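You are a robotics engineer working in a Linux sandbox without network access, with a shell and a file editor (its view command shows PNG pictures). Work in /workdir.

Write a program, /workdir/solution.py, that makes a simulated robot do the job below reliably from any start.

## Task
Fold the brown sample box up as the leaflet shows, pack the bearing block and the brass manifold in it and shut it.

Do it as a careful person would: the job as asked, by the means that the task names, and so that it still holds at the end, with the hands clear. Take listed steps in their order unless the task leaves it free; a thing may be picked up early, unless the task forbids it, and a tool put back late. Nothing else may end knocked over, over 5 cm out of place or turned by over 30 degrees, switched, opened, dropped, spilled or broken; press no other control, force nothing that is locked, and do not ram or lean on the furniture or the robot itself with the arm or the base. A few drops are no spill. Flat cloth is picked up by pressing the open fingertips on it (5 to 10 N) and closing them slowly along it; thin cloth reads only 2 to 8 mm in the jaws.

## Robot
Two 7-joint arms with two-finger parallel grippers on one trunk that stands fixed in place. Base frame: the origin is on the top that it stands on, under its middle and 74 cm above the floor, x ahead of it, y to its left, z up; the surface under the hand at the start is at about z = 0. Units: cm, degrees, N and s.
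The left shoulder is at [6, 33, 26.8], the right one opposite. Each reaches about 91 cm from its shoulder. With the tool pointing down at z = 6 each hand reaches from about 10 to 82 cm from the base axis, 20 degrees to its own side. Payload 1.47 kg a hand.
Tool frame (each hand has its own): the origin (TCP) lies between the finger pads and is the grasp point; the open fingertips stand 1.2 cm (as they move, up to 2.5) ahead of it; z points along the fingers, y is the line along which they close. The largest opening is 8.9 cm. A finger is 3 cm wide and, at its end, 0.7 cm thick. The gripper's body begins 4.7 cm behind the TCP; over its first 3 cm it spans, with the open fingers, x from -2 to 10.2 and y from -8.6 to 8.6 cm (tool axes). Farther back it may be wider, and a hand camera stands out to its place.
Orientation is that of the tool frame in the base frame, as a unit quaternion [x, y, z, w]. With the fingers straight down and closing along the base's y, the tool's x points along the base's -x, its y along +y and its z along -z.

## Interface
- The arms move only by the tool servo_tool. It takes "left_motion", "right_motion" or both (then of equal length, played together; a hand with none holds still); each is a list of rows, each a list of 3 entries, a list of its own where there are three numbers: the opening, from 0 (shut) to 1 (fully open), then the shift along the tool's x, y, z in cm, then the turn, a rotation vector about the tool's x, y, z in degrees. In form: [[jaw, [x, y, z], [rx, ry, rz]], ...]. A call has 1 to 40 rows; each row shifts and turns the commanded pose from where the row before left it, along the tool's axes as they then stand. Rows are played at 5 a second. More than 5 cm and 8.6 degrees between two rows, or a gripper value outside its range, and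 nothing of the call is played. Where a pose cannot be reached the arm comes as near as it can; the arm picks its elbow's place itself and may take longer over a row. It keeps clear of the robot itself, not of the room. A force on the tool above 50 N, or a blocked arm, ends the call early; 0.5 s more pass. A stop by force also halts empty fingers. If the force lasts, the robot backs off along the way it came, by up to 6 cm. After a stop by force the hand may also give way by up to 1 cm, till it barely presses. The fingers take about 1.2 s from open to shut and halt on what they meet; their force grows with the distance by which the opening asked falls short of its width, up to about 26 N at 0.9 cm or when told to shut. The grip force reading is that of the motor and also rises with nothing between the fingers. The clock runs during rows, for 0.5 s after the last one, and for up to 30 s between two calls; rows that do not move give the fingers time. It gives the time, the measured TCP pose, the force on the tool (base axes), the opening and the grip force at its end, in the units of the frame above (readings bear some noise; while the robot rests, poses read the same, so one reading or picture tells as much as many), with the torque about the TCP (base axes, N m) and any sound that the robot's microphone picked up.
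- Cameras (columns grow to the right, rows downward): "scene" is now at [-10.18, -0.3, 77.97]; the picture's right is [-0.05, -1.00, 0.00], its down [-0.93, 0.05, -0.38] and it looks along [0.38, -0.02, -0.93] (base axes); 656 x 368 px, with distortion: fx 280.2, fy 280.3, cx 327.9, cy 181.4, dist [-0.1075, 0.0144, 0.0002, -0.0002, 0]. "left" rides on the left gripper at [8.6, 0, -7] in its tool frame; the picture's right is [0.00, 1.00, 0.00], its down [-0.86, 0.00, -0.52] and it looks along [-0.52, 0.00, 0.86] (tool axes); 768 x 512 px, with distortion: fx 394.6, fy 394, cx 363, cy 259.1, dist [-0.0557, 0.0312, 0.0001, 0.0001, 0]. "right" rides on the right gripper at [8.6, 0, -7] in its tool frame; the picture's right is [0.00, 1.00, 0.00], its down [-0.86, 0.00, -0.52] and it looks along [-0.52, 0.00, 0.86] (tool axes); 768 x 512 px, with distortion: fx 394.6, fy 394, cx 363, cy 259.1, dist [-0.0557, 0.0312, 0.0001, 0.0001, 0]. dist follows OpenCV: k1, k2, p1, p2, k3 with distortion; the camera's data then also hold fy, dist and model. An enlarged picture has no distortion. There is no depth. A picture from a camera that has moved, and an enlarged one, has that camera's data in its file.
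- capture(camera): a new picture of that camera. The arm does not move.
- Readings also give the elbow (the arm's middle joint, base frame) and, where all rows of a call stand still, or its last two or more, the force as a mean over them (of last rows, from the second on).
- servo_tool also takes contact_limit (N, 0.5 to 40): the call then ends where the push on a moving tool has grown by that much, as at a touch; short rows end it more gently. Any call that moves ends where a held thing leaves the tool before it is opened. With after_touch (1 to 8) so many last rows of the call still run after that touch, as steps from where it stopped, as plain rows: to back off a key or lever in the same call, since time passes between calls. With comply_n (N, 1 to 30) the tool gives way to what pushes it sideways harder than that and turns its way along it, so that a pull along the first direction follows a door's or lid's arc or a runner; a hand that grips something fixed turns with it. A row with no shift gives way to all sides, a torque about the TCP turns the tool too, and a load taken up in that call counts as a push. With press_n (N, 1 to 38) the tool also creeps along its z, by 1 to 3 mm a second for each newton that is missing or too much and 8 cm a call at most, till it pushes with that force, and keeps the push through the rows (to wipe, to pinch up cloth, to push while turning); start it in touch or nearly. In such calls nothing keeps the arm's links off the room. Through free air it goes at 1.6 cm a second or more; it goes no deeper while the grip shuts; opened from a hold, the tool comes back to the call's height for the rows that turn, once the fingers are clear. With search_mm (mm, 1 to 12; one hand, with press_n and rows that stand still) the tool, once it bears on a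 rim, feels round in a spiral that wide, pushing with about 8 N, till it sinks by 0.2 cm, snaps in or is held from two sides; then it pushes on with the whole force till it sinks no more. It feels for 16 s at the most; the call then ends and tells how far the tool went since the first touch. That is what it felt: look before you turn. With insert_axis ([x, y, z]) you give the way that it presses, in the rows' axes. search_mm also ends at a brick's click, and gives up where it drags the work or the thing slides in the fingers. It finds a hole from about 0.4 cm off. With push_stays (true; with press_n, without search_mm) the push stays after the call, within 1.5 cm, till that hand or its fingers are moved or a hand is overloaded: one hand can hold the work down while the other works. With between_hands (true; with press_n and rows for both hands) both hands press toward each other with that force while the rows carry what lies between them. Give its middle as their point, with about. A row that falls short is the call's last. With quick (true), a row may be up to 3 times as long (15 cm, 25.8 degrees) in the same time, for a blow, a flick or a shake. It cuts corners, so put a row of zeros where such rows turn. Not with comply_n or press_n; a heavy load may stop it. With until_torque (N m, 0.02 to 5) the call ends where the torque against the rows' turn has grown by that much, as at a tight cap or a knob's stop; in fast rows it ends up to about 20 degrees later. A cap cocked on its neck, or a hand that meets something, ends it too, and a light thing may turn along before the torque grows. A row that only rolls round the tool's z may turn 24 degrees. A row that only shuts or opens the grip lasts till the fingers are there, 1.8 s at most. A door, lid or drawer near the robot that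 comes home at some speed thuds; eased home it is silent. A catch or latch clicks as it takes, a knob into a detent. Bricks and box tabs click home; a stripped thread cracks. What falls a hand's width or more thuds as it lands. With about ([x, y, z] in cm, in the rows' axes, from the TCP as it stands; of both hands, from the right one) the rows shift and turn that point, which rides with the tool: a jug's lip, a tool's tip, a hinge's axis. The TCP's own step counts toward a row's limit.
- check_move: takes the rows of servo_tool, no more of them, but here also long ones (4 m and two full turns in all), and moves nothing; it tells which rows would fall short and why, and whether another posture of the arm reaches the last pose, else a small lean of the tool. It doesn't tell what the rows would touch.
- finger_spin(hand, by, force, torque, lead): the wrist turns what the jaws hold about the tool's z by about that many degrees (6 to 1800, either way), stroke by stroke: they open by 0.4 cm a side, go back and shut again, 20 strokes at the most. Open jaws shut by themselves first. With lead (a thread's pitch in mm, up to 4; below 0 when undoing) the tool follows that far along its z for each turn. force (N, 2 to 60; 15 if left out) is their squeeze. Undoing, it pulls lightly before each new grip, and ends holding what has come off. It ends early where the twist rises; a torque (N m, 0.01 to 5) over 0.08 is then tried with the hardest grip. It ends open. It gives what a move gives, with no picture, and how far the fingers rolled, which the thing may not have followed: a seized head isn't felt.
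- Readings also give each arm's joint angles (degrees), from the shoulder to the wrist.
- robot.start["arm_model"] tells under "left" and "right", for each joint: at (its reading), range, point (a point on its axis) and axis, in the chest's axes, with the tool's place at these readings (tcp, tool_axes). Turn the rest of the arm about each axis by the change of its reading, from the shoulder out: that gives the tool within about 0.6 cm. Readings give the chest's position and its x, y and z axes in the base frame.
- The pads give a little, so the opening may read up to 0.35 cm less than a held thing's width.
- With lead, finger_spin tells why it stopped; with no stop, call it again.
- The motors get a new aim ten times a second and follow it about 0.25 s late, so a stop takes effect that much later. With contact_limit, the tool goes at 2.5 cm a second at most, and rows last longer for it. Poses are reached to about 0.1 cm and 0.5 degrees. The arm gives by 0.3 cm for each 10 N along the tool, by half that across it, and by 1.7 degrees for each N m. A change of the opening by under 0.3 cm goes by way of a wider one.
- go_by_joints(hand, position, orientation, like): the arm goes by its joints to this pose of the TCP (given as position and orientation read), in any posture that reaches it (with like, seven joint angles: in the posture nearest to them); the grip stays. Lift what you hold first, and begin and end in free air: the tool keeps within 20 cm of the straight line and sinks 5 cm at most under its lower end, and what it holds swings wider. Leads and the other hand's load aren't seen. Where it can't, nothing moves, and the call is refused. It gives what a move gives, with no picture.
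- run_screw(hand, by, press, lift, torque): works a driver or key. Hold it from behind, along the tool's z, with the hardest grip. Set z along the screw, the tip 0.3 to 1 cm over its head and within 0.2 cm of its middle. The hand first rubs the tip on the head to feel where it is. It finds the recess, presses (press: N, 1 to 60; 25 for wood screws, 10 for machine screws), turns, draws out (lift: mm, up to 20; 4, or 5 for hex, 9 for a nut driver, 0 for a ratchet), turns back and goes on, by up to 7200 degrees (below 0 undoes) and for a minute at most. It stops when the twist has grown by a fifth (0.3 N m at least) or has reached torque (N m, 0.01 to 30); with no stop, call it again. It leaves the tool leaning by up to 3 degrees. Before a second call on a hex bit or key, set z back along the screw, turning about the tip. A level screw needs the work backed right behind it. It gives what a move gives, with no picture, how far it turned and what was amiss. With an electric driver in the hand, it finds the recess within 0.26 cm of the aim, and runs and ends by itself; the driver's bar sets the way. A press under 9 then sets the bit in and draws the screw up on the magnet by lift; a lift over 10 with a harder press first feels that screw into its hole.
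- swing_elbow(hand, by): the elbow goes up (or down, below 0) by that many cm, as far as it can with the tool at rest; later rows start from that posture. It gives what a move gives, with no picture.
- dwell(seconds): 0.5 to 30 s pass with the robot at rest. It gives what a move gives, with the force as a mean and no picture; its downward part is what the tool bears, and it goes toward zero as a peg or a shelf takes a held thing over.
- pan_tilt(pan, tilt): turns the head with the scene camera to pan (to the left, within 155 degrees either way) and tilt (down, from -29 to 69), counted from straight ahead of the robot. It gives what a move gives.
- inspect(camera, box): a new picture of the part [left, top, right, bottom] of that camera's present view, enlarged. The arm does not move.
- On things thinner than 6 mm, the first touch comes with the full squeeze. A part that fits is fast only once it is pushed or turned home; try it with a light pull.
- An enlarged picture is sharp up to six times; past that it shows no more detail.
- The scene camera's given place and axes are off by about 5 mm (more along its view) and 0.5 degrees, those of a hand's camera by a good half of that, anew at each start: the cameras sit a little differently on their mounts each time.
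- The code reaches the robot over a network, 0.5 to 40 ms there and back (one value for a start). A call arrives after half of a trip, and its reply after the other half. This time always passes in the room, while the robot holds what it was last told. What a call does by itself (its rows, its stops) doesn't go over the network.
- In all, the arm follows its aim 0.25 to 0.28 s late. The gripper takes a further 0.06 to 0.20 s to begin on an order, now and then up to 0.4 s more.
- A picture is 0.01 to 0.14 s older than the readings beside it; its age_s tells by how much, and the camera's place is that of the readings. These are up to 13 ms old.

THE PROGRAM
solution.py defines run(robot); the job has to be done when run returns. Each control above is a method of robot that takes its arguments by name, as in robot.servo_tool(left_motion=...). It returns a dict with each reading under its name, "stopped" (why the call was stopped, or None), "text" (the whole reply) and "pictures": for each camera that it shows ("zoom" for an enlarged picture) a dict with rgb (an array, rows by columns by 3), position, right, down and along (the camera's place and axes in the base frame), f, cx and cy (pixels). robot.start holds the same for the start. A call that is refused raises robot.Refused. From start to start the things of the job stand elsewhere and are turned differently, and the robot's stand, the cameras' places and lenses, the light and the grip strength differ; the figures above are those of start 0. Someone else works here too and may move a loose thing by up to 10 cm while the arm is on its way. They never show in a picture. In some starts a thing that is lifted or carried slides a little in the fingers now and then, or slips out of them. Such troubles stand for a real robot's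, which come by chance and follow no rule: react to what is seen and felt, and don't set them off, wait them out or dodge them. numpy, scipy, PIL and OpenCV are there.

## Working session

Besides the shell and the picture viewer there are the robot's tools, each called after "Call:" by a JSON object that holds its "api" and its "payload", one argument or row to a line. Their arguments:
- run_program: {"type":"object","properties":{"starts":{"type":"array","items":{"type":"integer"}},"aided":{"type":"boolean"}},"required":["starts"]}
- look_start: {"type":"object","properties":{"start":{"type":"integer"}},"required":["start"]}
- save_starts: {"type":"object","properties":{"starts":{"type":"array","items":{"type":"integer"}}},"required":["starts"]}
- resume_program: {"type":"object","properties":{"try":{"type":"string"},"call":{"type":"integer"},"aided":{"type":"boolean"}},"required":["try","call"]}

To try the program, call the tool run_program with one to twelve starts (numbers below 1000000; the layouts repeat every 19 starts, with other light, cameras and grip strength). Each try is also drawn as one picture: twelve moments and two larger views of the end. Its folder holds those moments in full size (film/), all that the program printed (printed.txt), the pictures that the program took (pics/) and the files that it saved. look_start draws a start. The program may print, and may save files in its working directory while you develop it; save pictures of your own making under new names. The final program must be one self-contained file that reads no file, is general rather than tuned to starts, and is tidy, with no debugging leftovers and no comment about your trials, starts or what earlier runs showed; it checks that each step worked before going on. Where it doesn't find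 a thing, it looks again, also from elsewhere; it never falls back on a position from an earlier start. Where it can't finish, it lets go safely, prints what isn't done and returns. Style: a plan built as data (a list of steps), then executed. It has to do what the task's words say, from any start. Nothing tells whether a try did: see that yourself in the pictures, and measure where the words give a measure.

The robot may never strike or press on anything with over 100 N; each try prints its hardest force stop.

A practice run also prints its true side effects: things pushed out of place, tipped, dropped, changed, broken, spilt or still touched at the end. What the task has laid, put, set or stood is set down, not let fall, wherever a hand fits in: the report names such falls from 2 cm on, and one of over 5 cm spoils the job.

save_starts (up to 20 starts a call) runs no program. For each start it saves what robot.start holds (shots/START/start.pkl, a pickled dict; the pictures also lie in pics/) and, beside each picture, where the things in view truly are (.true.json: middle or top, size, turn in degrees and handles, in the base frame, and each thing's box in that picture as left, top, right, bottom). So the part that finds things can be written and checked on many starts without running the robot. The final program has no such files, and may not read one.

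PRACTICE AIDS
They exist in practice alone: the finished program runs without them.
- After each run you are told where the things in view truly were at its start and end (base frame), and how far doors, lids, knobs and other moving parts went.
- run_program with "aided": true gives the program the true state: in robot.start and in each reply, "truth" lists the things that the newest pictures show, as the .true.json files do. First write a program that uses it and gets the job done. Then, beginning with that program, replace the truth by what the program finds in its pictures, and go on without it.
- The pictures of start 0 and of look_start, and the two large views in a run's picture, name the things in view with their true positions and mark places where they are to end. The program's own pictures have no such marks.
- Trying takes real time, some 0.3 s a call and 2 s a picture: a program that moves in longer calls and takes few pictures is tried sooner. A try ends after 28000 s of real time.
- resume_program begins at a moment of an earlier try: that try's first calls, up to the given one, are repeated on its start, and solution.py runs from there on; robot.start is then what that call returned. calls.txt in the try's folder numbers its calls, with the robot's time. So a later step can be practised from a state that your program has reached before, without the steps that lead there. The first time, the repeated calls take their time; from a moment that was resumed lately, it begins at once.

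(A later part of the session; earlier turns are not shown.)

```bash
cd /workdir; cat dev/e18.py dev/e19.py dev/e20.py; cat dev/mk.sh dev/pr.sh dev/sheet.py dev/vlib.py; cat src/x1.py
```

```text
def lidframe(b,cam):
    T=b.angles(cam); yaw=T['box']['yaw'] if 'box' in T else b.yaw; c=np.array(T['box lid']['centre']); log('   lid',c,T.get('box',{}).get('centre'),T.get('box',{}).get('tilt'))
    b.setbox(c-21.1*hv(yaw+90),yaw)
def swing(b,a,back=0):
    Q=Rax([1,0,0],-a); R=Q@down(90,37,-90)
    return b.W(np.array([0,8.15,0.15])+Q@np.array([8.65,-6.65,1.85])-R[:,2]*back,R)
def run(robot):
    b=Bot(robot); g='right'; h='left'; b.angles(g,update=True)
    unhold(b,h,[0,14,14]); b.move(h,[b.W([4,40,20],down(45))])
    R=down(90); b.move(g,[(*b.W([8.65,0,9],R),3/OPEN),b.W([8.65,0,2],R)]); b.grip(g,0)
    b.move(g,[b.W([8.65,0,2.05],R),b.W([7.9,-13,2.05],R)],2.0); b.grip(g,3/OPEN); b.grip(g,3/OPEN); b.shift(g,[0,0,7]); b.angles(g,update=True)
    b.move(g,[swing(b,0,8),swing(b,0)]); b.grip(g,0); b.show(g,'pinch',True)
    b.move(g,[swing(b,a) for a in np.linspace(0,45,8)],rest=1); b.show(g,45,True); b.angles('scene')
    b.move(g,[swing(b,a) for a in np.linspace(45,88,8)],rest=10); b.show(g,88,True); b.angles('scene')
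    b.move(g,[swing(b,a) for a in np.linspace(88,48,7)]); b.grip(g,3/OPEN); b.grip(g,3/OPEN); b.move(g,[swing(b,48,9)]); lidframe(b,g+' scene')
    Rh=down(0,15,-90); b.move(g,[(*b.W([2,19,16],down(45)),0)])
    hold(b,g,(0,19),Rh,go=False); lidframe(b,g)
    b.move(h,[b.W([8,36,14],down(90,6,0))])
    wall(b,h,(8.2,23.5),0,4.45,90,top=153,secs=6,go=False,lap=1.3,upd=lidframe)
    b.move(h,[b.W([6,34,12],down(90)),b.W([-12,34,12],down(90,6,180))]); lean_on(b,g,30)
    wall(b,h,(-8.2,23.5),180,4.45,-90,top=153,secs=6,go=False,lap=1.3,upd=lidframe)
    b.move(h,[b.W([-4,36,12],down(45)),b.W([0,36,9],down(0,6,90))]); lean_on(b,g,30)
    wall(b,h,(0,28.9),90,4.5,-90,top=95,secs=1,go=False,lap=1.3,upd=lidframe)
    b.move(h,[b.W([4,40,18],down(0,6,90))]); unhold(b,g,[2,19,18]); lidframe(b,h+' scene')
def run(robot):
    b=Bot(robot); g='right'; h='left'; lidframe(b,g+' scene')
    b.goto(g,*swing(b,31,12)); b.move(g,[(*swing(b,31,7),3/OPEN),swing(b,31)]); b.grip(g,0); b.show(g,'pinch',True)
    b.move(g,[swing(b,a) for a in np.linspace(31,0,7)],rest=1); b.show(g,0,True); b.grip(g,3/OPEN); b.grip(g,3/OPEN)
    b.move(g,[swing(b,0,9)]); b.angles(g+' scene',update=True)
    R=down(0,45,-90); low=np.array([4,-7.85,5.85+0.46]); log(b.arm[g].natural(*b.W(low,R)))
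    b.goto(g,*b.W(low+[0,-2,14],R))
    b.move(g,[(*b.W(low+[0,-1,5],R),0),b.W(low+[0,0,1],R),b.W(low,R),b.W(low-[0,0,0.2],R)],rest=3); lean_on(b,g,25); b.show(g,'',True); b.angles(g)
    x=-2.5
    def S(bw,ps,r,lam=25):
        t=np.array([8.15,0.15])+5.55*np.array([cosd(bw),sind(bw)])+r*np.array([cosd(ps),sind(ps)])+0.15*np.array([sind(ps),-cosd(ps)])
        e=0.65*np.array([cosd(lam),-sind(lam)]); n=np.array([sind(ps),-cosd(ps)])
        t=t+e*np.clip(e@n*8,-1,1)
        return b.W([x,t[0],t[1]],down(180,lam,90))
    for p in (b.W([x,31,22],down(180,50,90)),S(35,35,13,60),S(90,115,10,40)): log(b.arm[h].natural(*p))
    b.angles('scene')
def run(robot):
    b=Bot(robot); g='right'; h='left'; inside(b,'scene'); x=1.0
    b.move(g,[edge(b,x,(-9.5,3),-45,1),edge(b,x,(-9.5,4.8),-45,1),edge(b,x,(-8.35,4.8),-45,1)]); b.show(g,'stop',True)
    K=chainpt(30,0,15.2)
    b.goto(h,*edge(b,x,K+[3,8],24,-1)[:2]); b.move(h,[edge(b,x,K+[2,-1.0],24,-1),edge(b,x,K+[0.1,-1.0],24,-1)]); b.show(h,'at',True); b.angles('scene')
    path=[(30,0,15.2,1.0,24),(50,6,15.2,1.6,30),(62,11,15.2,2.2,35),(72,16,11.5,0,35),(85,25,8,0,30),(90,38,6.3,0,25),(90,52,6.6,0,25),(90,65,7.0,0,22)]
    for p,q in zip(path,path[1:]):
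        way=[]
        for t in np.linspace(0,1,6)[1:]:
            bw,l,r,lap,lam=np.array(p)+(np.array(q)-p)*t; way.append(edge(b,x,chainpt(bw,l,r)-[0,lap],lam,-1))
        b.move(h,way,rest=2); b.show(h,q); b.show(g); b.angles('scene '+h)
    A=chainpt(90,65,7.0)
    b.move(h,[cup(b,x,A,20,w) for w in np.linspace(0,OPEN,16)],rest=3); b.show(h,'open'); b.angles('scene '+h)
    b.move(h,[cup(b,x,A,30,OPEN),cup2(b,x,22,8.0)],1.0,4,rest=2); b.show(h,'cup'); b.angles('scene '+h+' '+g)
    b.move(g,[edge(b,x,(-12,4.8),-45,1),edge(b,x,(-12,8.0),-35,1)]); b.angles(g)
    b.move(g,[edge(b,x,(-9.0,8.0),-35,1),edge(b,x,(-7.5,8.0),-30,1)],0.5,rest=2); b.show(g,'flap'); b.show(h); b.angles(g+' '+h)
    b.move(g,[edge(b,x,(-6.0,8.0),-30,1)],0.5,rest=2); b.show(g,'flap'); b.show(h); b.angles(g+' '+h)
    b.both({h:[cup2(b,x,al,7.9) for al in np.linspace(22,12,7)[1:]],g:[edge(b,x,(-6.0-0.3*t,8.0-1.2*t),-30,1) for t in np.linspace(0,1,7)[1:]]},rest=2); b.show(g,'in'); b.show(h); b.angles(g+' '+h)
    b.move(g,[edge(b,x,(-9,7.0),-30,1)],0.5,rest=2); b.show(h); b.angles(g+' '+h)
    b.move(g,[edge(b,x,(-9,11.0),-30,1),edge(b,x,(-5.5,11),-20,-1),edge(b,x,(-5.5,9),-20,-1)]); b.angles(g)
    b.move(g,[edge(b,x,(-5.5,7),-20,-1)],0.5,rest=2); b.show(g,'down'); b.angles(g+' '+h)
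    b.move(g,[edge(b,x,(-5.5,5.7),-20,-1)],0.3,rest=8); b.show(g,'shut'); b.angles(g+' '+h); log(b.last.get('heard'))
    b.shift(h,[0,1,0],0.5); b.shift(h,[0,8,14]); b.angles(h)
    b.shift(g,[0,0,2],0.5); b.angles(g+' '+h); b.shift(g,[0,-6,12]); b.last=b.r.dwell(seconds=10); b.angles(g+' scene')
#!/bin/bash
cd /workdir/dev; cat "$@" > ../solution.py
#!/bin/bash
# print the newest try's output
d=$(ls -dt /workdir/runs/*/ | head -1); (tail -n 3 $d/printed.txt; cat $d/log.txt) | cut -c1-${1:-220}
import sys,cv2,glob,os,numpy as np
d=max(glob.glob('/workdir/runs/*/'),key=os.path.getmtime)
a=sys.argv[1:]
if a and a[0].startswith('r'): d=glob.glob('/workdir/runs/%s_*/'%a[0][1:])[0]; a=a[1:]
ims=[]
for k in a:
    im=cv2.imread(d+('p%02d.png'%int(k) if k.isdigit() else k+'.png'))
    w=600 if len(a)<=4 else 450
    im=cv2.resize(im,(w,int(w*im.shape[0]/im.shape[1])),interpolation=cv2.INTER_AREA)
    im=cv2.copyMakeBorder(im,0,max(0,w*2//3-im.shape[0]),0,0,0)[:w*2//3]
    cv2.putText(im,k,(5,22),0,0.7,(0,255,255),2); ims.append(im)
n=2 if len(a)<=4 else 3
while len(ims)%n: ims.append(ims[0]*0)
cv2.imwrite('/workdir/v/a.png',np.vstack([np.hstack(ims[i:i+n]) for i in range(0,len(ims),n)]))
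import pickle,glob,time,sys,os
exec(open('/workdir/src/a_geom.py').read()+open('/workdir/src/b_vision.py').read())
np.set_printoptions(precision=2,suppress=True,linewidth=200)
def load(f,cams):
    d=pickle.load(open(f,'rb'))
    if 'rgb' not in d: d['rgb']=cv2.imread(f[:-3]+'png')[...,::-1]
    name=d.get('camera') or ('scene' if d['rgb'].shape[1]==656 else 'hand')
    T=d['truth']
    if isinstance(T,list): T={t['name'].replace('brown sample ',''):t for t in T}
    v=View(cams.setdefault(name,Camera(name)),d); v.rgb=np.ascontiguousarray(d['rgb'][...,::-1]); v.truth=T or {}
    return v
def truth(s):
    T={}
    for f in glob.glob('/workdir/shots/%d/pics/*.true.json'%(s%19)):
        import json
        T.update({t['name'].replace('brown sample ',''):t for t in json.load(open(f))['things']})
    return T
def draw(v,things,zoom=1):
    im=cv2.resize(v.rgb,None,fx=zoom,fy=zoom)
    for t in things:
        if t.place is None: continue
        m=cv2.resize(v.silhouette(t),None,fx=zoom,fy=zoom)>0.5
        c,_=cv2.findContours(np.uint8(m),cv2.RETR_LIST,cv2.CHAIN_APPROX_NONE); cv2.drawContours(im,c,-1,(255,0,255),1)
    return im
def sheet(ims,n=2,h=380):
    ims=[cv2.resize(i,(int(h*1.5),h),interpolation=cv2.INTER_AREA) for i in ims]
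    while len(ims)%n: ims.append(ims[0]*0)
    cv2.imwrite('/workdir/v/a.png',np.vstack([np.hstack(ims[i:i+n]) for i in range(0,len(ims),n)]))
def err(t,T,key,dy=0):
    if key not in T or t.place is None: return 'n/a'
    c=T[key]['centre']; return '%5.2f %5.2f %5.1f'%(t.place.x-c[0],t.place.y-c[1],wrap(t.place.yaw-T[key].get('yaw',0)-dy,t.shape.period))
def overhead(hand, x, y, height, camera):
    R = down(camera) @ turn(Y, CAMERA_PITCH)
    return BASE.tool((x, y, height), R, np.array([8.6, 0, -7]), 0)
def run(robot):
    rig = Rig(Counting(robot))
    snap = lambda c: keep(rig.robot.capture(camera=c), c)
    rig.play({h: [h.aim._replace(p=np.r_[h.aim.p[:2], 40], opening=0)] for h in rig.hands})
    rig.call('pan_tilt', pan=0, tilt=62)
    for h in rig.hands: h.travel(overhead(h, 38, 45 * h.side, 56, 0)); show(h)
    for c in ('scene', 'left', 'right'): snap(c)
    for h in rig.hands: h.travel(overhead(h, 60, 17 * h.side, 54, 0)); show(h)
    for c in ('left', 'right'): snap(c)
```

```bash
cd /workdir; for f in 10 11 12 13 14 15 16 17; do echo "--- e$f"; cat dev/e$f.py | cut -c1-260; done; ls runs | tail -30; ls start0/pics; ls shots
```

```text
--- e10
def run(robot):
    b=Bot(robot); h='left'; b.angles(h,update=True)
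    b.move(h,[b.W([-12,32,14],down(90,6,180))]); lean_on(b,'right',30)
    wall(b,h,(-8.2,23.5),180,4.45,-90,top=153,secs=6,go=False,lap=1.3)
    b.move(h,[b.W([-5,34,14],down(45)),b.W([0,34,14],down(0))])
    unhold(b,'right',[0,8,14]); R=down(0); h='right'
    b.move(h,[(*b.W([0,-7.8,10],R),3/OPEN),b.W([0,-7.8,3],R)]); b.grip(h,0); b.angles('left',update=True)
    h='left'
    def A(a):
        Q=Rax([1,0,0],a); return b.W(np.array([0,8.15,0.15])+Q@np.array([0,20.75-0.3,1.6]),Q@down(0,8,-90))
    b.move(h,[(*b.W([0,28.2,8],down(0,8,-90)),3/OPEN),A(0)]); b.grip(h,0); b.show(h,'pinch')
    def A2(a,lean):
        Q=Rax([1,0,0],a); Q1=Rax([1,0,0],a-lean)
        return b.W(np.array([0,8.15,0.15])+Q1@np.array([0,5.55,0])+Q@np.array([0,15.2-0.3,1.6]),Q@down(0,8,-90))
    b.move(h,[A2(a,0) for a in np.linspace(0,40,9)],rest=5); b.show(h,'40'); b.angles(h+' scene')
    b.grip(h,3/OPEN); b.grip(h,3/OPEN); b.shift(h,[0,-2,5]); b.angles(h+' scene')
    b.move(h,[(*b.W([0,36,20],down(0,15,90)),0)]); b.angles(h)
--- e11
def run(robot):
    b=Bot(robot); h='left'; b.angles(h,update=True)
    def U(ph,lam,lap=2.0):
        K=np.array([8.15+20.9*cosd(ph),0.05+20.9*sind(ph)])
        if ph<90-lam-10: t=K+lap*np.array([-sind(lam),-cosd(lam)])+1.25*np.array([cosd(lam),-sind(lam)])
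        else: t=K-lap*np.array([cosd(ph),sind(ph)])+0.8*np.array([sind(ph),-cosd(ph)])
        return b.W([0,t[0],max(t[1],0.7)],down(0,lam,90))
    R=down(0,35,90)
    b.move(h,[(*b.W([0,33,6],R),0),b.W([0,32,0.7],R),U(5,35)]); b.show(h,'under'); b.angles(h)
    b.move(h,[U(a,35) for a in np.linspace(5,40,8)],rest=1); b.show(h,'40'); b.angles(h)
    b.move(h,[U(a,np.interp(a,[40,90],[35,15])) for a in np.linspace(45,100,12)],rest=10); b.show(h,'90'); b.angles(h+' scene')
    b.move(h,[U(a,np.interp(a,[40,90],[35,15])) for a in np.linspace(95,45,6)]+[b.W([0,34,20],down(20,10,90))]); b.angles(h+' scene')
    b.grip('right',3/OPEN); b.grip('right',3/OPEN); b.shift('right',[0,0,18])
    c=b.o+b.B@[2.9,0,0]; carry(b,'right',(56.1,-35.2),-60,4.4,c,-89,0.3); b.move('right',[b.W([0,-22,24],down(-89))])
    c=b.o+b.B@[-3.2,0,0]; carry(b,'left',(27,45.9),60,3.2,c,91,0.3) if 0 else None
    R=down(60); R2=down(91); z=tipz(3.2)+0.15
    b.goto(h,np.array([27,45.9,22]),R); b.move(h,[(np.array([27,45.9,z]),R,5.7/OPEN)]); b.grip(h,0)
    b.move(h,[(np.array([27,45.9,26]),R)],rest=4); b.show(h,'weight')
    b.move(h,[(c+[0,0,26],R2),(c+[0,0,z+0.8],R2),(c+[0,0,z+0.3],R2)],rest=2); b.grip(h,4.2/OPEN); b.move(h,[(c+[0,0,28],R2)],rest=3); b.show(h,'empty'); b.angles(h,update=True)
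    b.move(h,[(*b.W([0,30,26],down(0,20,90)),0),b.W([0,28,14],down(0,35,90)),U(45,33)])
    b.move(h,[U(a,np.interp(a,[40,90],[35,15])) for a in np.linspace(50,90,9)],rest=2); b.show(h,'90'); b.angles(h,update=True)
    def S(ps):
        t=np.array([8.15,5.7])+13*np.array([cosd(ps),sind(ps)])+0.15*np.array([sind(ps),-cosd(ps)])+[0.65*min(1,(180-ps)/15),0]
        return b.W([0,t[0],t[1]],down(0,15,90))
    for lo,hi in ((90,120),(120,150),(150,163),(163,172),(172,180)):
        b.move(h,[S(a) for a in np.linspace(lo,hi,7)[1:]],rest=2); b.show(h,hi); b.angles(h); log(b.last.get('heard'))
    b.shift(h,[0,0,-0.3],0.15,rest=10); b.show(h,'press'); b.angles(h); log(b.last.get('heard'))
    b.shift(h,[0,1,3],0.5); b.angles(h); b.shift(h,[0,10,15]); b.angles(h+' scene')
--- e12
def run(robot):
    b=Bot(robot); h='left'; b.angles(h+' scene',update=True)
    R=down(0,30,-90); low=np.array([0,-7.85,5.85+0.33]); g='right'
    b.goto(g,*b.W(low-R[:,2]*16,R))
    b.move(g,[(*b.W(low-R[:,2]*8,R),0),b.W(low+[0,0,1],R),b.W(low,R),b.W(low-[0,0,0.2],R)],rest=3); lean_on(b,g,12); b.angles(g)
    def S(bw,ps,r,lam=25):
        t=np.array([8.15,0.15])+5.55*np.array([cosd(bw),sind(bw)])+r*np.array([cosd(ps),sind(ps)])+0.15*np.array([sind(ps),-cosd(ps)])
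        e=0.65*np.array([cosd(lam),-sind(lam)]); n=np.array([sind(ps),-cosd(ps)])
        t=t+e*np.clip(e@n*8,-1,1)
        return b.W([0,t[0],t[1]],down(0,lam,90))
    b.move(h,[b.W([0,27,22],down(0,45,90)),b.W([0,22,11],down(0,45,90)),S(30,55,9,45)]); b.show(h,'at'); b.angles(h)
    b.move(h,[S(30+60*t,55+60*t,9+1.5*t,45-20*t) for t in np.linspace(0,1,11)[1:]],rest=2); b.show(h,'up'); b.show(g); b.angles(h+' scene')
    for lo,hi in ((115,140),(140,160),(160,170),(170,176),(176,180)):
        b.move(h,[S(90,a,np.interp(a,[115,180],[10.5,12])) for a in np.linspace(lo,hi,7)[1:]],rest=2); b.show(h,hi); b.angles(h+' '+g); log(b.last.get('heard'))
    b.shift(h,[0,0,-0.3],0.15,rest=10); b.show(h,'press'); b.angles(h); log(b.last.get('heard'))
    b.shift(h,[0,0,3],0.5); b.angles(h); b.shift(h,[0,10,15]); b.angles(h+' scene')
    b.shift(g,[0,-3,6]); b.last=b.r.dwell(seconds=5); b.angles(h+' scene')
--- e13
def run(robot):
    b=Bot(robot); h='left'; b.angles(h,update=True); b.setbox((27.2,-33.6),1)
    for k in range(5):
        b.shift(h,[0,0,-0.25],0.25,rest=3); b.show(h,'press'); log(b.last.get('heard'))
        if b.F(h)[2]>14: break
    T=b.angles(h); log(T.keys())
    b.shift(h,[0,0,3.5],0.5); b.angles(h)
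--- e14
def run(robot):
    b=Bot(robot); h='left'; b.angles(h,update=True)
    R=down(0,6,90); pin=padpt(R,hv(-90),4); I=lambda a:b.W([0,28.9+3.4*cosd(a)-0.15*sind(a),0.15+3.4*sind(a)],R,pin)
    b.move(h,[(*b.W([0,27,8],R,pin),4/OPEN),I(115)])
    for a in (70,62,56,50,45,40,35,30):
        b.move(h,[I(c) for c in np.linspace(95,a,5)],rest=3); b.show(h,a); b.move(h,[I(85),I(112)]); T=b.angles(h)
        if T['box lid flap']['now']<93.5: break
    b.shift(h,[0,2,7])
    b.move(h,[b.W([-12,32,14],down(90,6,180))]); lean_on(b,'right',30)
    wall(b,h,(-8.2,23.5),180,4.45,-90,top=153,secs=6,go=False,lap=1.3)
    b.move(h,[b.W([-5,34,14],down(45)),b.W([0,34,14],down(0))])
    unhold(b,'right',[0,8,14]); strip(b,'right'); b.angles('left',update=True)
    def A(a):
        Q=Rax([1,0,0],a); Q1=Rax([1,0,0],a-min(12,a*0.3))
        return b.W(np.array([0,8.15,0.15])+Q1@np.array([0,5.55,0])+Q@np.array([0,15.2-0.1,1.6]),Rax([1,0,0],a*0.7)@down(0,2,-90))
    b.move(h,[(*b.W([0,28.7,8],down(0,2,-90)),3/OPEN),A(0)]); b.grip(h,0)
    b.move(h,[A(a) for a in np.linspace(0,55,12)],rest=8); b.show(h,'55'); b.angles(h)
    b.move(h,[A(a) for a in np.linspace(55,25,6)]); b.grip(h,3/OPEN); b.grip(h,3/OPEN); b.shift(h,[0,-2,6]); b.angles(h+' scene')
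    b.move(h,[(*b.W([0,38,20],down(0,15,90)),0),b.W([0,34,6],down(0,50,90))]); b.angles(h)
--- e15
def run(robot):
    b=Bot(robot); h='left'; g='right'; b.angles(h,update=True)
    def H(lam,d): 
        R=down(-90,lam,-90); return b.W(np.array([0,-8.25,5.85])+R[:,2]*d,R,TIP+[-0.45,0,0])
    p,R=b.cmd[g]; b.move(g,[(p+[0,0,3],R),H(20,-4),H(20,-0.5),H(20,0.35)],rest=3); b.show(g,'horn',True)
    S=lambda *a:lidpose(b,*a)
    b.move(h,[b.W([0,31,2.5],down(0,50,90)),b.W([0,26.3,2.5],down(0,50,90))]); b.show(h,'under')
    b.move(h,[S(7+70*t,17+75*t,12.8+1.0*t,50-25*t) for t in np.linspace(0,1,16)],rest=4); b.show(h,'up'); b.show(g); b.angles(h+' scene')
    b.move(h,[S(60,75,13.8,30),S(45,55,13.8,40),S(45,50,9,45)]); b.angles(h,'back')
    b.move(h,[S(45+45*t,55+60*t,9+1.0*t,45-20*t) for t in np.linspace(0,1,11)[1:]],rest=2); b.show(h,'up'); b.angles(h)
    r=lambda a:np.interp(a,[115,180],[10,11])
    b.move(h,[S(90,a,r(a)) for a in np.linspace(115,157,9)[1:]],rest=2); b.show(h,157); b.show(g); b.angles(h+' '+g)
    b.move(g,[H(l,0.35) for l in (16,12,8,4,0)],rest=2); b.show(h); b.show(g); b.angles(h)
    for lo,hi in ((157,163),(163,170),(170,176),(176,181)):
        b.move(h,[S(90,a,r(a)) for a in np.linspace(lo,hi,5)[1:]],rest=2); b.show(h,hi); b.angles(h); log(b.last.get('heard'))
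        if hi==170: b.move(g,[H(l,0.35) for l in (5,10,15,20)],rest=2)
    b.shift(h,[0,0,-0.3],0.15,rest=10); b.show(h,'press'); b.angles(h); log(b.last.get('heard'))
    b.shift(h,[0,0,3],0.5); b.angles(h)
--- e16
def under(b,H,R0,ph,lap,lam):
    u=np.array([cosd(ph),sind(ph)]); m=np.array([-sind(ph),cosd(ph)])
    up=np.array([sind(lam),cosd(lam)]); n=np.array([-cosd(lam),sind(lam)])
    s=np.linspace(0,4.6,47); P=s[:,None]*up+np.interp(s,[0,1.15],[0.65,1.2])[:,None]*n
    off=(P@m)[P@u<=lap].max()
    t=np.array(H)+(R0-lap)*u-(off+0.15)*m
    return b.W([0,t[0],t[1]],down(0,lam,90))
def lidframe(b,cam):
    T=b.angles(cam); yaw=T['box']['yaw'] if 'box' in T else b.yaw; c=np.array(T['box lid']['centre']); log(T['box lid'],T.get('box'))
    b.setbox(c-21.1*hv(yaw+90),yaw)
def run(robot):
    b=Bot(robot); g='right'; h='left'; b.angles(g,update=True)
    R=down(0); b.move(g,[(*b.W([0,-7.8,8],R),3/OPEN),b.W([0,-7.8,3],R)]); b.grip(g,0)
    unhold(b,h,[0,14,14]); b.move(g,[b.W([0,-7.8,3.1],R),b.W([0,-20,3.1],R)],1.5); b.angles(h+' '+g,update=True)
    b.move(h,[b.W([0,37,14],down(0,30,90)),b.W([0,37,2],down(0,50,90))])
    def T(a): Q=Rax([1,0,0],a); return b.W(np.array([0,-8.3,0])+Q@np.array([0,0.5,3.1]),Q@R)
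    b.move(g,[T(a) for a in (4,8,12)],rest=2); b.show(g,'tilt'); b.angles(h+' scene')
    b.move(h,[b.W([0,30,2],down(0,50,90))]); b.move(g,[T(a) for a in (8,4,0)],rest=1); b.angles(h)
    U=lambda ph:under(b,(8.15,0.15),25.25,ph,np.interp(ph,[12,90],[3.4,1.5]),np.interp(ph,[12,90],[50,20]))
    b.move(h,[U(a) for a in np.linspace(13,55,9)],rest=1); b.show(h,55); b.angles(h)
    b.move(h,[U(a) for a in np.linspace(60,103,9)],rest=6); b.show(h,103); b.angles(h+' scene')
    b.move(h,[U(a) for a in np.linspace(95,40,8)]+[b.W([4,40,16],down(45,20,90))]); 
    b.grip(g,3/OPEN); b.grip(g,3/OPEN); b.shift(g,[0,0,14]); TT=b.angles(g+' scene',update=True)
    bw=TT['box back wall']['now']; l=TT['box lid']['now']; v=5.55*hv(bw)[:2]+5.3*hv(bw+l)[:2]; r=np.linalg.norm(v); a0=np.degrees(np.arctan2(v[1],v[0])); log(bw,l,r,a0)
    Rh=down(0,15,-90); A=lambda a:b.W([0,8.15+r*cosd(a)-0.6*sind(a),0.4+r*sind(a)],Rh)
    b.move(g,[(*b.W([0,8,18],Rh),0),A(a0+12)]); b.move(g,[A(a) for a in np.linspace(a0,2,10)],rest=2); b.show(g,'rock'); lidframe(b,h+' scene')
    b.move(g,[b.W([0,19,1.2],Rh)]); hold(b,g,(0,19),Rh,go=False); lidframe(b,h)
    b.move(h,[b.W([8,36,14],down(90,6,0))])
    wall(b,h,(8.2,23.5),0,4.45,90,top=153,secs=6,go=False,lap=1.3,upd=lidframe)
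    b.move(h,[b.W([6,34,12],down(90)),b.W([-12,34,12],down(90,6,180))]); lean_on(b,g,30)
    wall(b,h,(-8.2,23.5),180,4.45,-90,top=153,secs=6,go=False,lap=1.3,upd=lidframe)
    b.move(h,[b.W([-4,36,12],down(45)),b.W([0,36,9],down(0,6,90))]); lean_on(b,g,30)
    wall(b,h,(0,28.9),90,4.5,-90,top=95,secs=1,go=False,lap=1.3,upd=lidframe)
    b.move(h,[b.W([0,40,16],down(0,6,90))]); b.angles(h+' scene')
--- e17
def run(robot):
    b=Bot(robot); t0=time.time(); log('wall',t0)
    b.both({h:[(np.r_[b.cmd[h][0][:2],38],b.cmd[h][1])] for h in HANDS})
    log('rise',b.last['time'],time.time()-t0)
    order=sorted(HANDS,key=lambda h:-abs(b.cmd[h][0][1]))
    for h in order:
        s=1 if h=='left' else -1
        b.goto(h,np.array([14,58*s,38]),down(150*s)); b.show(h,'park',True)
    b.last=robot.pan_tilt(pan=0,tilt=66); log('pan',b.last['time'],time.time()-t0,b.last['pictures'].keys())
    for c in ('scene','left','right'): b.pic(c,'a_'+c); log(c,b.seen['time'],time.time()-t0)
    for h,s in (('right',-1),('left',1)):
        b.goto(h,np.array([44,26*s,38]),down(0)@Rax([0,1,0],20)); b.show(h,'far',True); b.pic(h,'b_'+h)
    log('end',b.last['time'],time.time()-t0,time.time())
042_start13
043_start13
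044_start13
045_start13
046_start13
047_start13
048_start13
049_start13
050_start13
051_start10
051_start14
051_start16
051_start5
051_start6
051_start8
052_start13
053_start13
054_start13
055_start0
055_start1
055_start10
055_start11
055_start14
055_start16
055_start2
055_start5
055_start6
055_start7
055_start8
055_start9
000_left.json
000_left.png
000_right.json
000_right.png
000_scene.json
000_scene.png
0
1
10
11
12
13
14
15
16
17
18
2
3
4
5
6
7
8
9
```

View /workdir/start0/pics/000_scene.png

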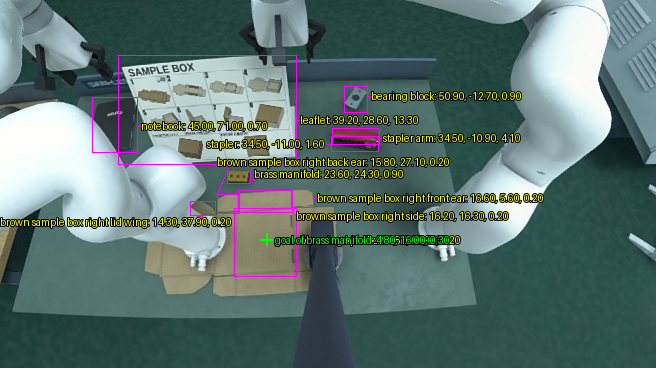

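```bash
cd /workdir; for f in t.py t2.py t3.py t4.py e7.py e8.py e9.py; do echo "--- $f"; cat dev/$f | cut -c1-240; done; for d in runs/04[5-9]_start13 runs/05[0234]_start13; do echo $d $(wc -l < $d/calls.txt) $(ls $d/*.pkl 2>/dev/null| wc -l); done; ls runs/054_start13
```

```text
--- t.py
from vis import *
import json
from scipy.optimize import least_squares
np.set_printoptions(precision=2,suppress=True,linewidth=160)
def truth(i):
    th={}
    for c in ['scene','left','right']:
        for t in json.load(open(f'../shots/{i}/pics/000_{c}.true.json'))['things']: th[t['name']]=t
    return th
ims=[]
for i in (0,1,2,3,4,5,6,7,8,9,10,11,12,13,14,15,16,17,18):
    p=pickle.load(open(f'../shots/{i}/start.pkl','rb'))['pictures']['scene']
    im=rect(p,(0,0),-90,(-75,85),(-25,80),2.1,0)
    def px(x,y): return (int((-y+75)*2.1),int((80-x)*2.1))
    for n,t in truth(i).items():
        if 'size' in t and 'centre' in t:
            a=np.radians(t['yaw']); c=t['centre']; sx,sy=t['size'][:2]
            pts=[px(c[0]+u*sx/2*np.cos(a)-v*sy/2*np.sin(a),c[1]+u*sx/2*np.sin(a)+v*sy/2*np.cos(a)) for u,v in((1,1),(1,-1),(-1,-1),(-1,1))]
            cv2.polylines(im,[np.array(pts)],True,(0,255,255),1)
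    for x in (0,20,40,60): cv2.line(im,px(x,75),px(x,68),(0,0,255))
    cv2.putText(im,str(i),(5,20),0,0.7,(0,255,255),2); ims.append(im)
ims.append(ims[0]*0)
cv2.imwrite('../v/a.png',np.vstack([np.hstack(ims[k:k+4]) for k in range(0,20,4)]))
--- t2.py
from vis import *
np.set_printoptions(precision=2,suppress=True,linewidth=160)
d='../runs/016_start13/'
def ray(p,u,v):
    K=np.array([[p['f'],0,p['cx']],[0,p.get('fy',p['f']),p['cy']],[0,0,1]])
    x,y=cv2.undistortPoints(np.array([[[u,v]]],float),K,np.array(p['dist']))[0,0]
    return np.array(p['along'])+x*np.array(p['right'])+y*np.array(p['down'])
def onz(p,u,v,z):
    r=ray(p,u,v); return p['position']+r*(z-p['position'][2])/r[2]
a=np.radians(-2); B=np.array([[np.cos(a),-np.sin(a),0],[np.sin(a),np.cos(a),0],[0,0,1]]); o=np.array([44.9,3,0])
L=lambda X:B.T@(X-o)
P={k:pickle.load(open(d+k+'.pkl','rb')) for k in('side','top','sc')}
s=768/600
print('base corners',L(onz(P['side'],222*s,113*s,0.2)),L(onz(P['side'],349*s,113*s,0.2)))
print('base top view',L(onz(P['top'],37*s,103*s,0.2)),L(onz(P['top'],303*s,100*s,0.2)))
print('top edge',L(onz(P['top'],318*s,217*s,26.5)),L(onz(P['top'],0*s,217*s,26.5)))
print('rib feet',L(onz(P['top'],92*s,110*s,0.2)),L(onz(P['top'],250*s,107*s,0.2)))
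s=656/600
for u,v,z in((175,63,26.5),(331,50,26.5),(199,158,.2),(330,144,.2)): print(L(onz(P['sc'],u*s,v*s,z)))
s=768/600
print('rail foot',onz(P['side'],398*s,0,0),onz(P['side'],445*s,260*s,0))
for z in(4,6,8,10): print(z,onz(P['side'],422*s,0,z),onz(P['side'],497*s,300*s,z),onz(P['top'],300*s,18*s,z))
--- t3.py
import pickle,numpy as np,cv2
from vis import *
def tipz(w): return -3.0+np.sqrt(5.5**2-(0.49*w-0.81)**2)
ims=[]
for k,w in ((7,8.27),(8,5.7),(11,3.95),(19,3.63)):
    p=pickle.load(open('../runs/038_start13/p%02d.pkl'%k,'rb'))
    y=np.array(p['right']); z=0.52*-np.array(p['down'])+0.856*np.array(p['along']); z/=np.linalg.norm(z); x=np.cross(y,z)
    R=np.column_stack([x,y,z]); tcp=np.array(p['position'])-R@[8.6,0,-7]
    im=p['rgb'][:,:,::-1].copy()
    def line(P,c):
        uv=project(p,P); cv2.polylines(im,[np.round(uv*8).astype(np.int32)],False,c,1,cv2.LINE_AA,3)
    for s in (1,-1):
        line([tcp+R@[a,s*w/2,b] for a,b in((1.5,tipz(w)-4),(1.5,tipz(w)),(-1.5,tipz(w)),(-1.5,tipz(w)-4))],(0,255,0))
    T={t['name'][17:]:t for t in p['truth']}
    t=T['inner wall']; pv=np.array(t['pivot']); d=np.array(t['centre'])-pv; d[0]=0; d/=np.linalg.norm(d); ax=np.array(t['axis'])
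    for r in (0,5.2): line([pv+r*d+8*ax,pv+r*d-8*ax],(0,0,255))
    print(k,tcp,pv,d)
    ims.append(im[:,60:660])
cv2.imwrite('../v/a.png',np.vstack([np.hstack(ims[:2]),np.hstack(ims[2:])]))
--- t4.py
import sys; sys.path.insert(0,'/workdir/dev')
import cv2,numpy as np,json,glob,pickle
from vis import *
np.set_printoptions(precision=2,suppress=True,linewidth=200)
def Rz(a): a=np.radians(a); return np.array([[np.cos(a),-np.sin(a),0],[np.sin(a),np.cos(a),0],[0,0,1]])
def samp(p,X):
    uv=project(p,X); h,w=p['rgb'].shape[:2]
    ok=(uv[:,0]>2)&(uv[:,0]<w-3)&(uv[:,1]>2)&(uv[:,1]<h-3)&((X-p['position'])@p['along']>0)
    if ok.sum()<4: return None
    c=cv2.blur(p['rgb'],(3,3))[uv[ok,1].astype(int),uv[ok,0].astype(int)].astype(float); l=np.log(c+4)
    return np.median(np.c_[l[:,0]-l[:,1],l[:,2]-l[:,1],l[:,1]],0)
for s in (0,1,3,5,8,9,12,13,16,17):
    T={}
    for f in glob.glob(f'shots/{s}/pics/*.true.json'):
        for t in json.load(open(f))['things']: T[t['name']]=t
    st=pickle.load(open(f'shots/{s}/start.pkl','rb'))
    g=lambda xs,ys,z:np.array([[x,y,z] for x in xs for y in ys],float)
    on=lambda n,P:np.array(T[n]['centre'])*[1,1,0]+P@Rz(T[n]['yaw']).T
    S=np.array(T['stapler']['centre'])*[1,1,0]
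    R={'table':S+g(np.linspace(-14,-5,4),np.linspace(-15,15,6),0),'card':on('brown sample box',g(np.linspace(-7,12,6),np.linspace(-7,20,6),.3)),
       'block':on('bearing block',g([-2.3,-2,2,2.3],[-1.2,1.2],1.7)),'stap':on('stapler',g([-4,-2,0,2,4],[0],5.3)),'rail':S+g([25.5],np.linspace(-20,10,9),4),'floor':S+g([35,40,45],np.linspace(-20,0,5),0)}
    if 'brass manifold' in T: R['brass']=on('brass manifold',g([-2,-1,0,1,2],[-1,1],1.7))
    for cam in ('scene','right'):
        p=st['pictures'][cam]; v={k:samp(p,X) for k,X in R.items()}; t=v['table']
        if t is None: continue
        print(s,cam[0],'T',t,' '.join('%s%s'%(k,(x-t)) for k,x in v.items() if x is not None and k!='table'))
--- e7.py
def run(robot):
    b=Bot(robot); T=b.truth(robot.start)
    L=T['leaflet']; b.setbox(L['centre'],L['yaw']+90)
    h='right'
    p,R=b.cmd[h]; b.move(h,[(p+[0,0,8],R)])
    p,R=b.cmd['left']; b.move('left',[(p+[0,0,10],R)]); b.goto('left',np.array([25,45,40.]),down(0))
    up=np.array([.5,0,.866]); z=np.array([0,cosd(20),0])-up*sind(20); R=frame(z,up); top=np.array([-9.5,-21,0.2])+15*up; Z=[0,0,0]
    b.goto(h,*b.W(top-8*z+[0,0,5],R,Z)); b.pic('right','a')
    b.move(h,[(*b.W(top-6*z,R,Z),0.6),(*b.W(top+1.0*z,R,Z),0.6)],rest=3); b.show(h,'open',q=True); b.pic('right','b')
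    b.grip(h,0); b.move(h,[],rest=6); b.show(h,'shut')
    b.pic('scene','c'); log(b.truth()['leaflet'])
    b.shift(h,[4.3,0,0],step=1,rest=3); b.show(h,'back');log(b.last[h+'_moment'])
    b.shift(h,[5,0,0],step=1,rest=3); b.show(h,'back');log(b.last[h+'_moment'])
    b.grip(h,0.6); b.move(h,[b.W(top+[9.3,0,0]-8*z,R,Z)])
    b.pic('scene','d'); log(b.truth()['leaflet'])
--- e8.py
def run(robot):
    b=Bot(robot); h='right'; rise(b,h,30)
    T=b.angles('scene',update=True)
    m=T['brass manifold']; carry(b,'left',m['centre'],m['yaw']+180,3.2,(27,46),60)
    R=down(0); b.goto(h,*b.W([4,0,22],R))
    for i in range(5):
        T=b.angles('right',update=True); err=np.array([27,-3,0])-b.o
        if np.linalg.norm(err)<1: break
        d=b.B.T@err/0.68; d*=min(1,14/np.linalg.norm(d)); a=-d*0.2+[0,7,0]
        b.move(h,[(*b.W(a+[0,0,3],R),0),b.W(a+[0,0,0.3],R),b.W(a+[0,0,-0.1],R)],rest=1)
        b.move(h,[b.W(a+d+[0,0,-0.1],R)],1.0); b.show(h); b.move(h,[b.W(a+d+[0,0,12],R)])
    b.goto(h,*b.W([5,-14,22],down(-90)))
    b.grip('left',0)
    hold(b,'left',(0,5),down(0,18,90)); b.angles('right',update=True)
    wall(b,h,(8.65,-3),0,5.25,-90,secs=0)
--- e9.py
def run(robot):
    b=Bot(robot); h='right'; b.angles(h,update=True)
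    R=down(0); b.move(h,[(*b.W([0,-7.8,8],R),3/OPEN),b.W([0,-7.8,3],R)]); b.grip(h,0)
    unhold(b,'left',[0,14,14]); b.move(h,[b.W([0,-7.8,3.1],R),b.W([0,-20,3.1],R)],1.5); b.grip(h,2.5/OPEN); b.grip(h,2.5/OPEN); b.move(h,[b.W([0,-20,14],R)]); b.angles('left',update=True)
    b.move('left',[b.W([8,34,14],down(90,6,0))])
    b.move(h,[b.W([0,10,14],down(0,18,-90))])
    hold(b,'right',(0,18.5),down(0,18,-90),go=False); b.angles('right',update=True); h='left'
    wall(b,h,(8.2,23.5),0,4.45,90,top=153,secs=6,go=False,lap=1.3)
    b.move(h,[b.W([0,36,9],down(0,6,90))]); lean_on(b,'right',30); b.angles(h,update=True)
    wall(b,h,(0,28.9),90,4.5,-90,top=165,secs=6,go=False,lap=1.3)
    b.move(h,[b.W([5,32,14],down(0,6,90))]);b.angles('scene')
runs/045_start13 369 18
runs/046_start13 411 22
runs/047_start13 411 3
runs/048_start13 326 11
runs/049_start13 354 14
runs/050_start13 246 8
runs/052_start13 315 21
runs/053_start13 336 6
runs/054_start13 401 40
calls.txt
film
film.png
log.txt
p01.pkl
p01.png
p02.pkl
p02.png
p03.pkl
p03.png
p04.pkl
p04.png
p05.pkl
p05.png
p06.pkl
p06.png
p07.pkl
p07.png
p08.pkl
p08.png
p09.pkl
p09.png
p10.pkl
p10.png
p11.pkl
p11.png
p12.pkl
p12.png
p13.pkl
p13.png
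p14.pkl
p14.png
p15.pkl
p15.png
p16.pkl
p16.png
p17.pkl
p17.png
p18.pkl
p18.png
p19.pkl
p19.png
p20.pkl
p20.png
p21.pkl
p21.png
p22.pkl
p22.png
p23.pkl
p23.png
p24.pkl
p24.png
p25.pkl
p25.png
p26.pkl
p26.png
p27.pkl
p27.png
p28.pkl
p28.png
p29.pkl
p29.png
p30.pkl
p30.png
p31.pkl
p31.png
p32.pkl
p32.png
p33.pkl
p33.png
p34.pkl
p34.png
p35.pkl
p35.png
p36.pkl
p36.png
p37.pkl
p37.png
p38.pkl
p38.png
p39.pkl
p39.png
p40.pkl
p40.png
pics
printed.txt
solution.py
```

```bash
cd /workdir; cat runs/054_start13/log.txt | cut -c1-200; cat runs/054_start13/printed.txt | tail -5; head -c 1500 runs/054_start13/calls.txt
```

```text
  [1]  ([26.2, -15.7, 0.2], 2.0, 0) iw=93.1 wt=86.2 rs=89.9 lf=51.5 ls=89 rbe=87.3 lbe=88.9 bw=30.1 rlw=92.3 l=-0.9
stop r t 487.5 tip [ 1.02 -8.88  4.31] err [ 0.02 -0.06 -0.01] 0.5 F [ 0.59 -0.22  0.3 ] w 0.01 [-22 -13   5 169  54  57 -63]
at l t 490.4 tip [ 0.98 26.91  9.09] err [-0.02  0.02 -0.04] 0.3 F [ 0.29 -0.41  0.4 ] w 0.01 [ 36 -36   3 174  39  32   8]
  [2]  ([26.2, -15.8, 0.2], 2.0, 0) lf=54 llw=92.3
(50, 6, 15.2, 1.6, 30) l t 492.3 tip [ 0.98 20.82 15.  ] err [-0.02 -0.09  0.01] 0.2 F [-0.2   0.11 -0.4 ] w 0.01 
 r t 492.3 tip [ 1.05 -8.89  4.32] err [ 0.05 -0.07 -0.01] 0.3 F [-1.02 -0.46 -0.3 ] w 0.01 
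  [4]  ([26.2, -15.8, 0.2], 2.0, 0) lf=51.8 l=1.7 bw=52.6 fw=89.5 rfe=89.6
(62, 11, 15.2, 2.2, 35) l t 494.3 tip [ 0.98 15.85 16.91] err [-0.02 -0.02 -0.06] 0.1 F [ 0.01  0.2  -0.2 ] w 0.01 
 r t 494.3 tip [ 1.05 -8.89  4.32] err [ 0.05 -0.07 -0.01] 0.3 F [-1.09  0.24 -0.6 ] w 0.01 
  [6]  ([26.2, -15.8, 0.2], 2.0, 0) l=3.7
(72, 16, 11.5, 0, 35) l t 496.3 tip [ 0.95 10.93 16.49] err [-0.06 -0.02 -0.05] 0.1 F [-0.3   0.11 -0.5 ] w 0.01 
 r t 496.3 tip [ 1.05 -8.9   4.32] err [ 0.05 -0.08 -0.01] 0.3 F [-0.21 -0.39  0.3 ] w 0.01 
  [8]  ([26.3, -15.8, 0.2], 2.0, 0) l=5.6
(85, 25, 8, 0, 30) l t 498.3 tip [ 0.92  6.65 12.88] err [-0.07  0.06 -0.04] 0.3 F [-0.35  1.51  0.5 ] w 0.01 
 r t 498.3 tip [ 1.06 -8.93  4.32] err [ 0.06 -0.11 -0.  ] 0.5 F [-0.28 -2.39 -0.2 ] w 0.01 
  [10]  ([26.3, -15.8, 0.2], 2.0, 0) l=13.2 lf=51.4 bw=90.5 rbe=90
(90, 38, 6.3, 0, 25) l t 500.3 tip [ 0.99  5.02 10.5 ] err [-0.01  0.05  0.02] 0.2 F [-0.19  0.21  1.2 ] w 0.01 
 r t 500.3 tip [ 1.05 -8.91  4.33] err [ 0.05 -0.09 -0.  ] 0.3 F [ 0.65 -1.42  1.3 ] w 0.01 
  [12]  ([26.2, -15.8, 0.2], 2.0, 0) l=33.8 lbe=90.1
(90, 52, 6.6, 0, 25) l t 502.3 tip [0.97 3.64 9.61] err [-0.03  0.01  0.  ] 0.2 F [0.73 0.97 0.4 ] w 0.01 
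 r t 502.3 tip [ 1.06 -8.93  4.32] err [ 0.06 -0.11 -0.  ] 0.5 F [-0.26 -1.59  0.2 ] w 0.01 
  [14]  ([26.2, -15.9, 0.2], 2.0, 0) l=48.5
(90, 65, 7.0, 0, 22) l t 504.3 tip [1.06 2.73 8.82] err [0.05 0.27 0.27] 0.3 F [-1.52  8.06  7.1 ] w 0.01 
 r t 504.3 tip [ 1.05 -9.03  4.35] err [ 0.05 -0.22  0.01] 0.1 F [ 0.58 -6.32 -2.2 ] w 0.01 
  [16]  ([26.3, -16.0, 0.2], 2.0, 0) l=58.5 lf=50.3
open l t 508.7 tip [0.95 5.7  6.11] err [-0.05  0.08  0.  ] 0.2 F [0.71 0.18 2.1 ] w 8.88 
  [18]  ([26.2, -15.8, 0.2], 2.0, 0) l=63.5 lf=51.7
    cup 22 [0.79 8.84] 30.959089535410403 8.81746090722512
cup l t 510.7 tip [0.99 4.02 5.51] err [-0.    0.07 -0.02] 0.2 F [-0.44  1.82  1.  ] w 8.88 
  [21]  ([26.2, -15.8, 0.2], 2.0, 0) l=66.4
  [22]  ([26.2, -15.8, 0.2], 2.0, 0) 
flap r t 515.4 tip [ 0.95 -8.24  7.45] err [-0.04 -0.16 -0.22] 0.6 F [ 2.13 -4.88 -4.8 ] w 0.01 
 l t 515.4 tip [1.05 3.96 6.23] err [0.06 0.06 0.67] 1.3 F [-2.    5.67 11.7 ] w 8.98 
  [24]  ([26.2, -15.9, 0.2], 2.0, 0) lf=83.4 l=65 bw=85.4 rbe=89.3
flap r t 517.0 tip [ 0.83 -6.67  7.36] err [-0.15 -0.09 -0.31] 0.6 F [ 1.06 -3.94 -6.6 ] w 0.01 
 l t 517.0 tip [1.05 3.74 6.45] err [ 0.04 -0.16  0.89] 1.3 F [-2.39  3.29 14.7 ] w 8.98 
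  [26]  ([26.2, -15.9, 0.2], 2.0, 0) lf=109.6 l=60.3 bw=88.3
    cup 20.333333333333332 [0.79 8.59] 29.56314573733276 8.68647542258204
    cup 18.666666666666668 [0.71 8.37] 28.059860498435135 8.653597221454215
    cup 17.0 [0.64 8.15] 26.551414827684017 8.620080674363276
    cup 15.333333333333332 [0.57 7.93] 25.037649562930177 8.585946832129357
    cup 13.666666666666666 [0.51 7.71] 23.51840449022945 8.55121735819409
    cup 12.0 [0.45 7.49] 21.993518414422756 8.515914531632337
in r t 519.2 tip [ 0.93 -6.95  6.42] err [-0.06 -0.08 -0.05] 0.4 F [ 0.01 -2.6  -1.8 ] w 0.01 
 l t 519.2 tip [1.01 4.08 5.13] err [0.01 0.1  0.25] 0.4 F [-0.42  2.42  6.5 ] w 8.81 
  [28]  ([26.3, -15.7, 0.2], 2.0, 0) lf=109 l=75.5 bw=86 llw=91.9
 l t 521.4 tip [1.02 4.08 5.01] err [0.02 0.1  0.13] 0.4 F [-0.05  1.5   3.4 ] w 8.73 
  [30]  ([26.3, -15.7, 0.2], 2.0, 0) l=76.7 lf=93.1 bw=86.4
   >> stopped in row 4 (left hand): the held thing left the tool; the commanded pose is now the measured one
  [31]  ([26.3, -16.2, 0.2], 2.0, 0) l=80
down r t 525.0 tip [ 0.97 -4.86  7.21] err [-0.02  0.04 -0.  ] 0.4 F [-0.3   0.11  0.2 ] w 0.01 
  [33]  ([26.3, -16.3, 0.2], 2.0, 0) bw=87.3 l=87 lf=91.3
shut r t 528.2 tip [ 0.94 -4.88  5.98] err [-0.06  0.02  0.07] 0.4 F [0.01 0.3  1.  ] w 0.01 
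  [35]  ([26.3, -16.3, 0.2], 2.0, 0) bw=87.7 l=92.1 lf=87.7 rlw=91.9
None
  [36]  ([26.3, -16.3, 0.2], 2.0, 0) 
  [38]  ([26.3, -16.3, 0.2], 2.0, 0) 
  [40]  ([26.3, -16.3, 0.2], 2.0, 0) 
1 1.0 s servo_tool
2 2.2 s servo_tool
3 5.2 s go_by_joints
4 7.5 s go_by_joints
5 7.5 s capture
6 9.5 s servo_tool
7 9.5 s capture
8 11.1 s servo_tool
9 12.8 s servo_tool
10 12.8 s capture
11 14.9 s servo_tool
12 17.1 s servo_tool
13 18.6 s servo_tool
14 19.7 s servo_tool
15 19.7 s capture
16 21.4 s servo_tool
17 21.5 s capture
18 23.6 s go_by_joints
19 26.2 s servo_tool
20 27.6 s servo_tool
21 28.5 s servo_tool
22 31.2 s servo_tool
23 32.3 s servo_tool
24 33.9 s servo_tool
25 37.6 s go_by_joints
26 37.6 s capture
27 40.0 s servo_tool
28 43.3 s servo_tool
29 44.6 s servo_tool
30 44.6 s capture
31 46.6 s go_by_joints
32 48.2 s servo_tool
33 48.2 s capture
34 50.9 s go_by_joints
35 53.5 s servo_tool
36 55.0 s servo_tool
37 56.5 s servo_tool
38 57.8 s servo_tool
39 59.1 s servo_tool
40 60.5 s servo_tool
41 60.5 s capture
42 63.5 s go_by_joints
43 65.8 s servo_tool
44 67.7 s servo_tool
45 68.9 s servo_tool
46 72.0 s servo_tool
47 72.0 s capture
48 72.8 s servo_tool
49 72.8 s capture
50 73.6 s servo_tool
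51 76.5 s servo_tool
52 79.5 s servo_tool
53 80.8 s servo_tool
54 82.1 s servo_tool
55 82.1 s capture
56 88.7 s dwell
57 91.2 s servo_tool
58 91.2 s capture
59 92.1 s servo_tool
60 94.1 s servo_tool
61 95.4 s servo_tool
62 95.4 s capture
63 96.9 s servo_tool
64 98.8 s servo_tool
65 99.9 s servo_tool
66 103.0 s servo_tool
67 103.0 s capture
68 103.8 s servo_tool
69 103.8 s capture
70 105.3 s servo_tool
71 108.4 s servo_tool
72 111.4 s servo_tool
73 112.7 s servo_tool
74 112.7 s cap
```

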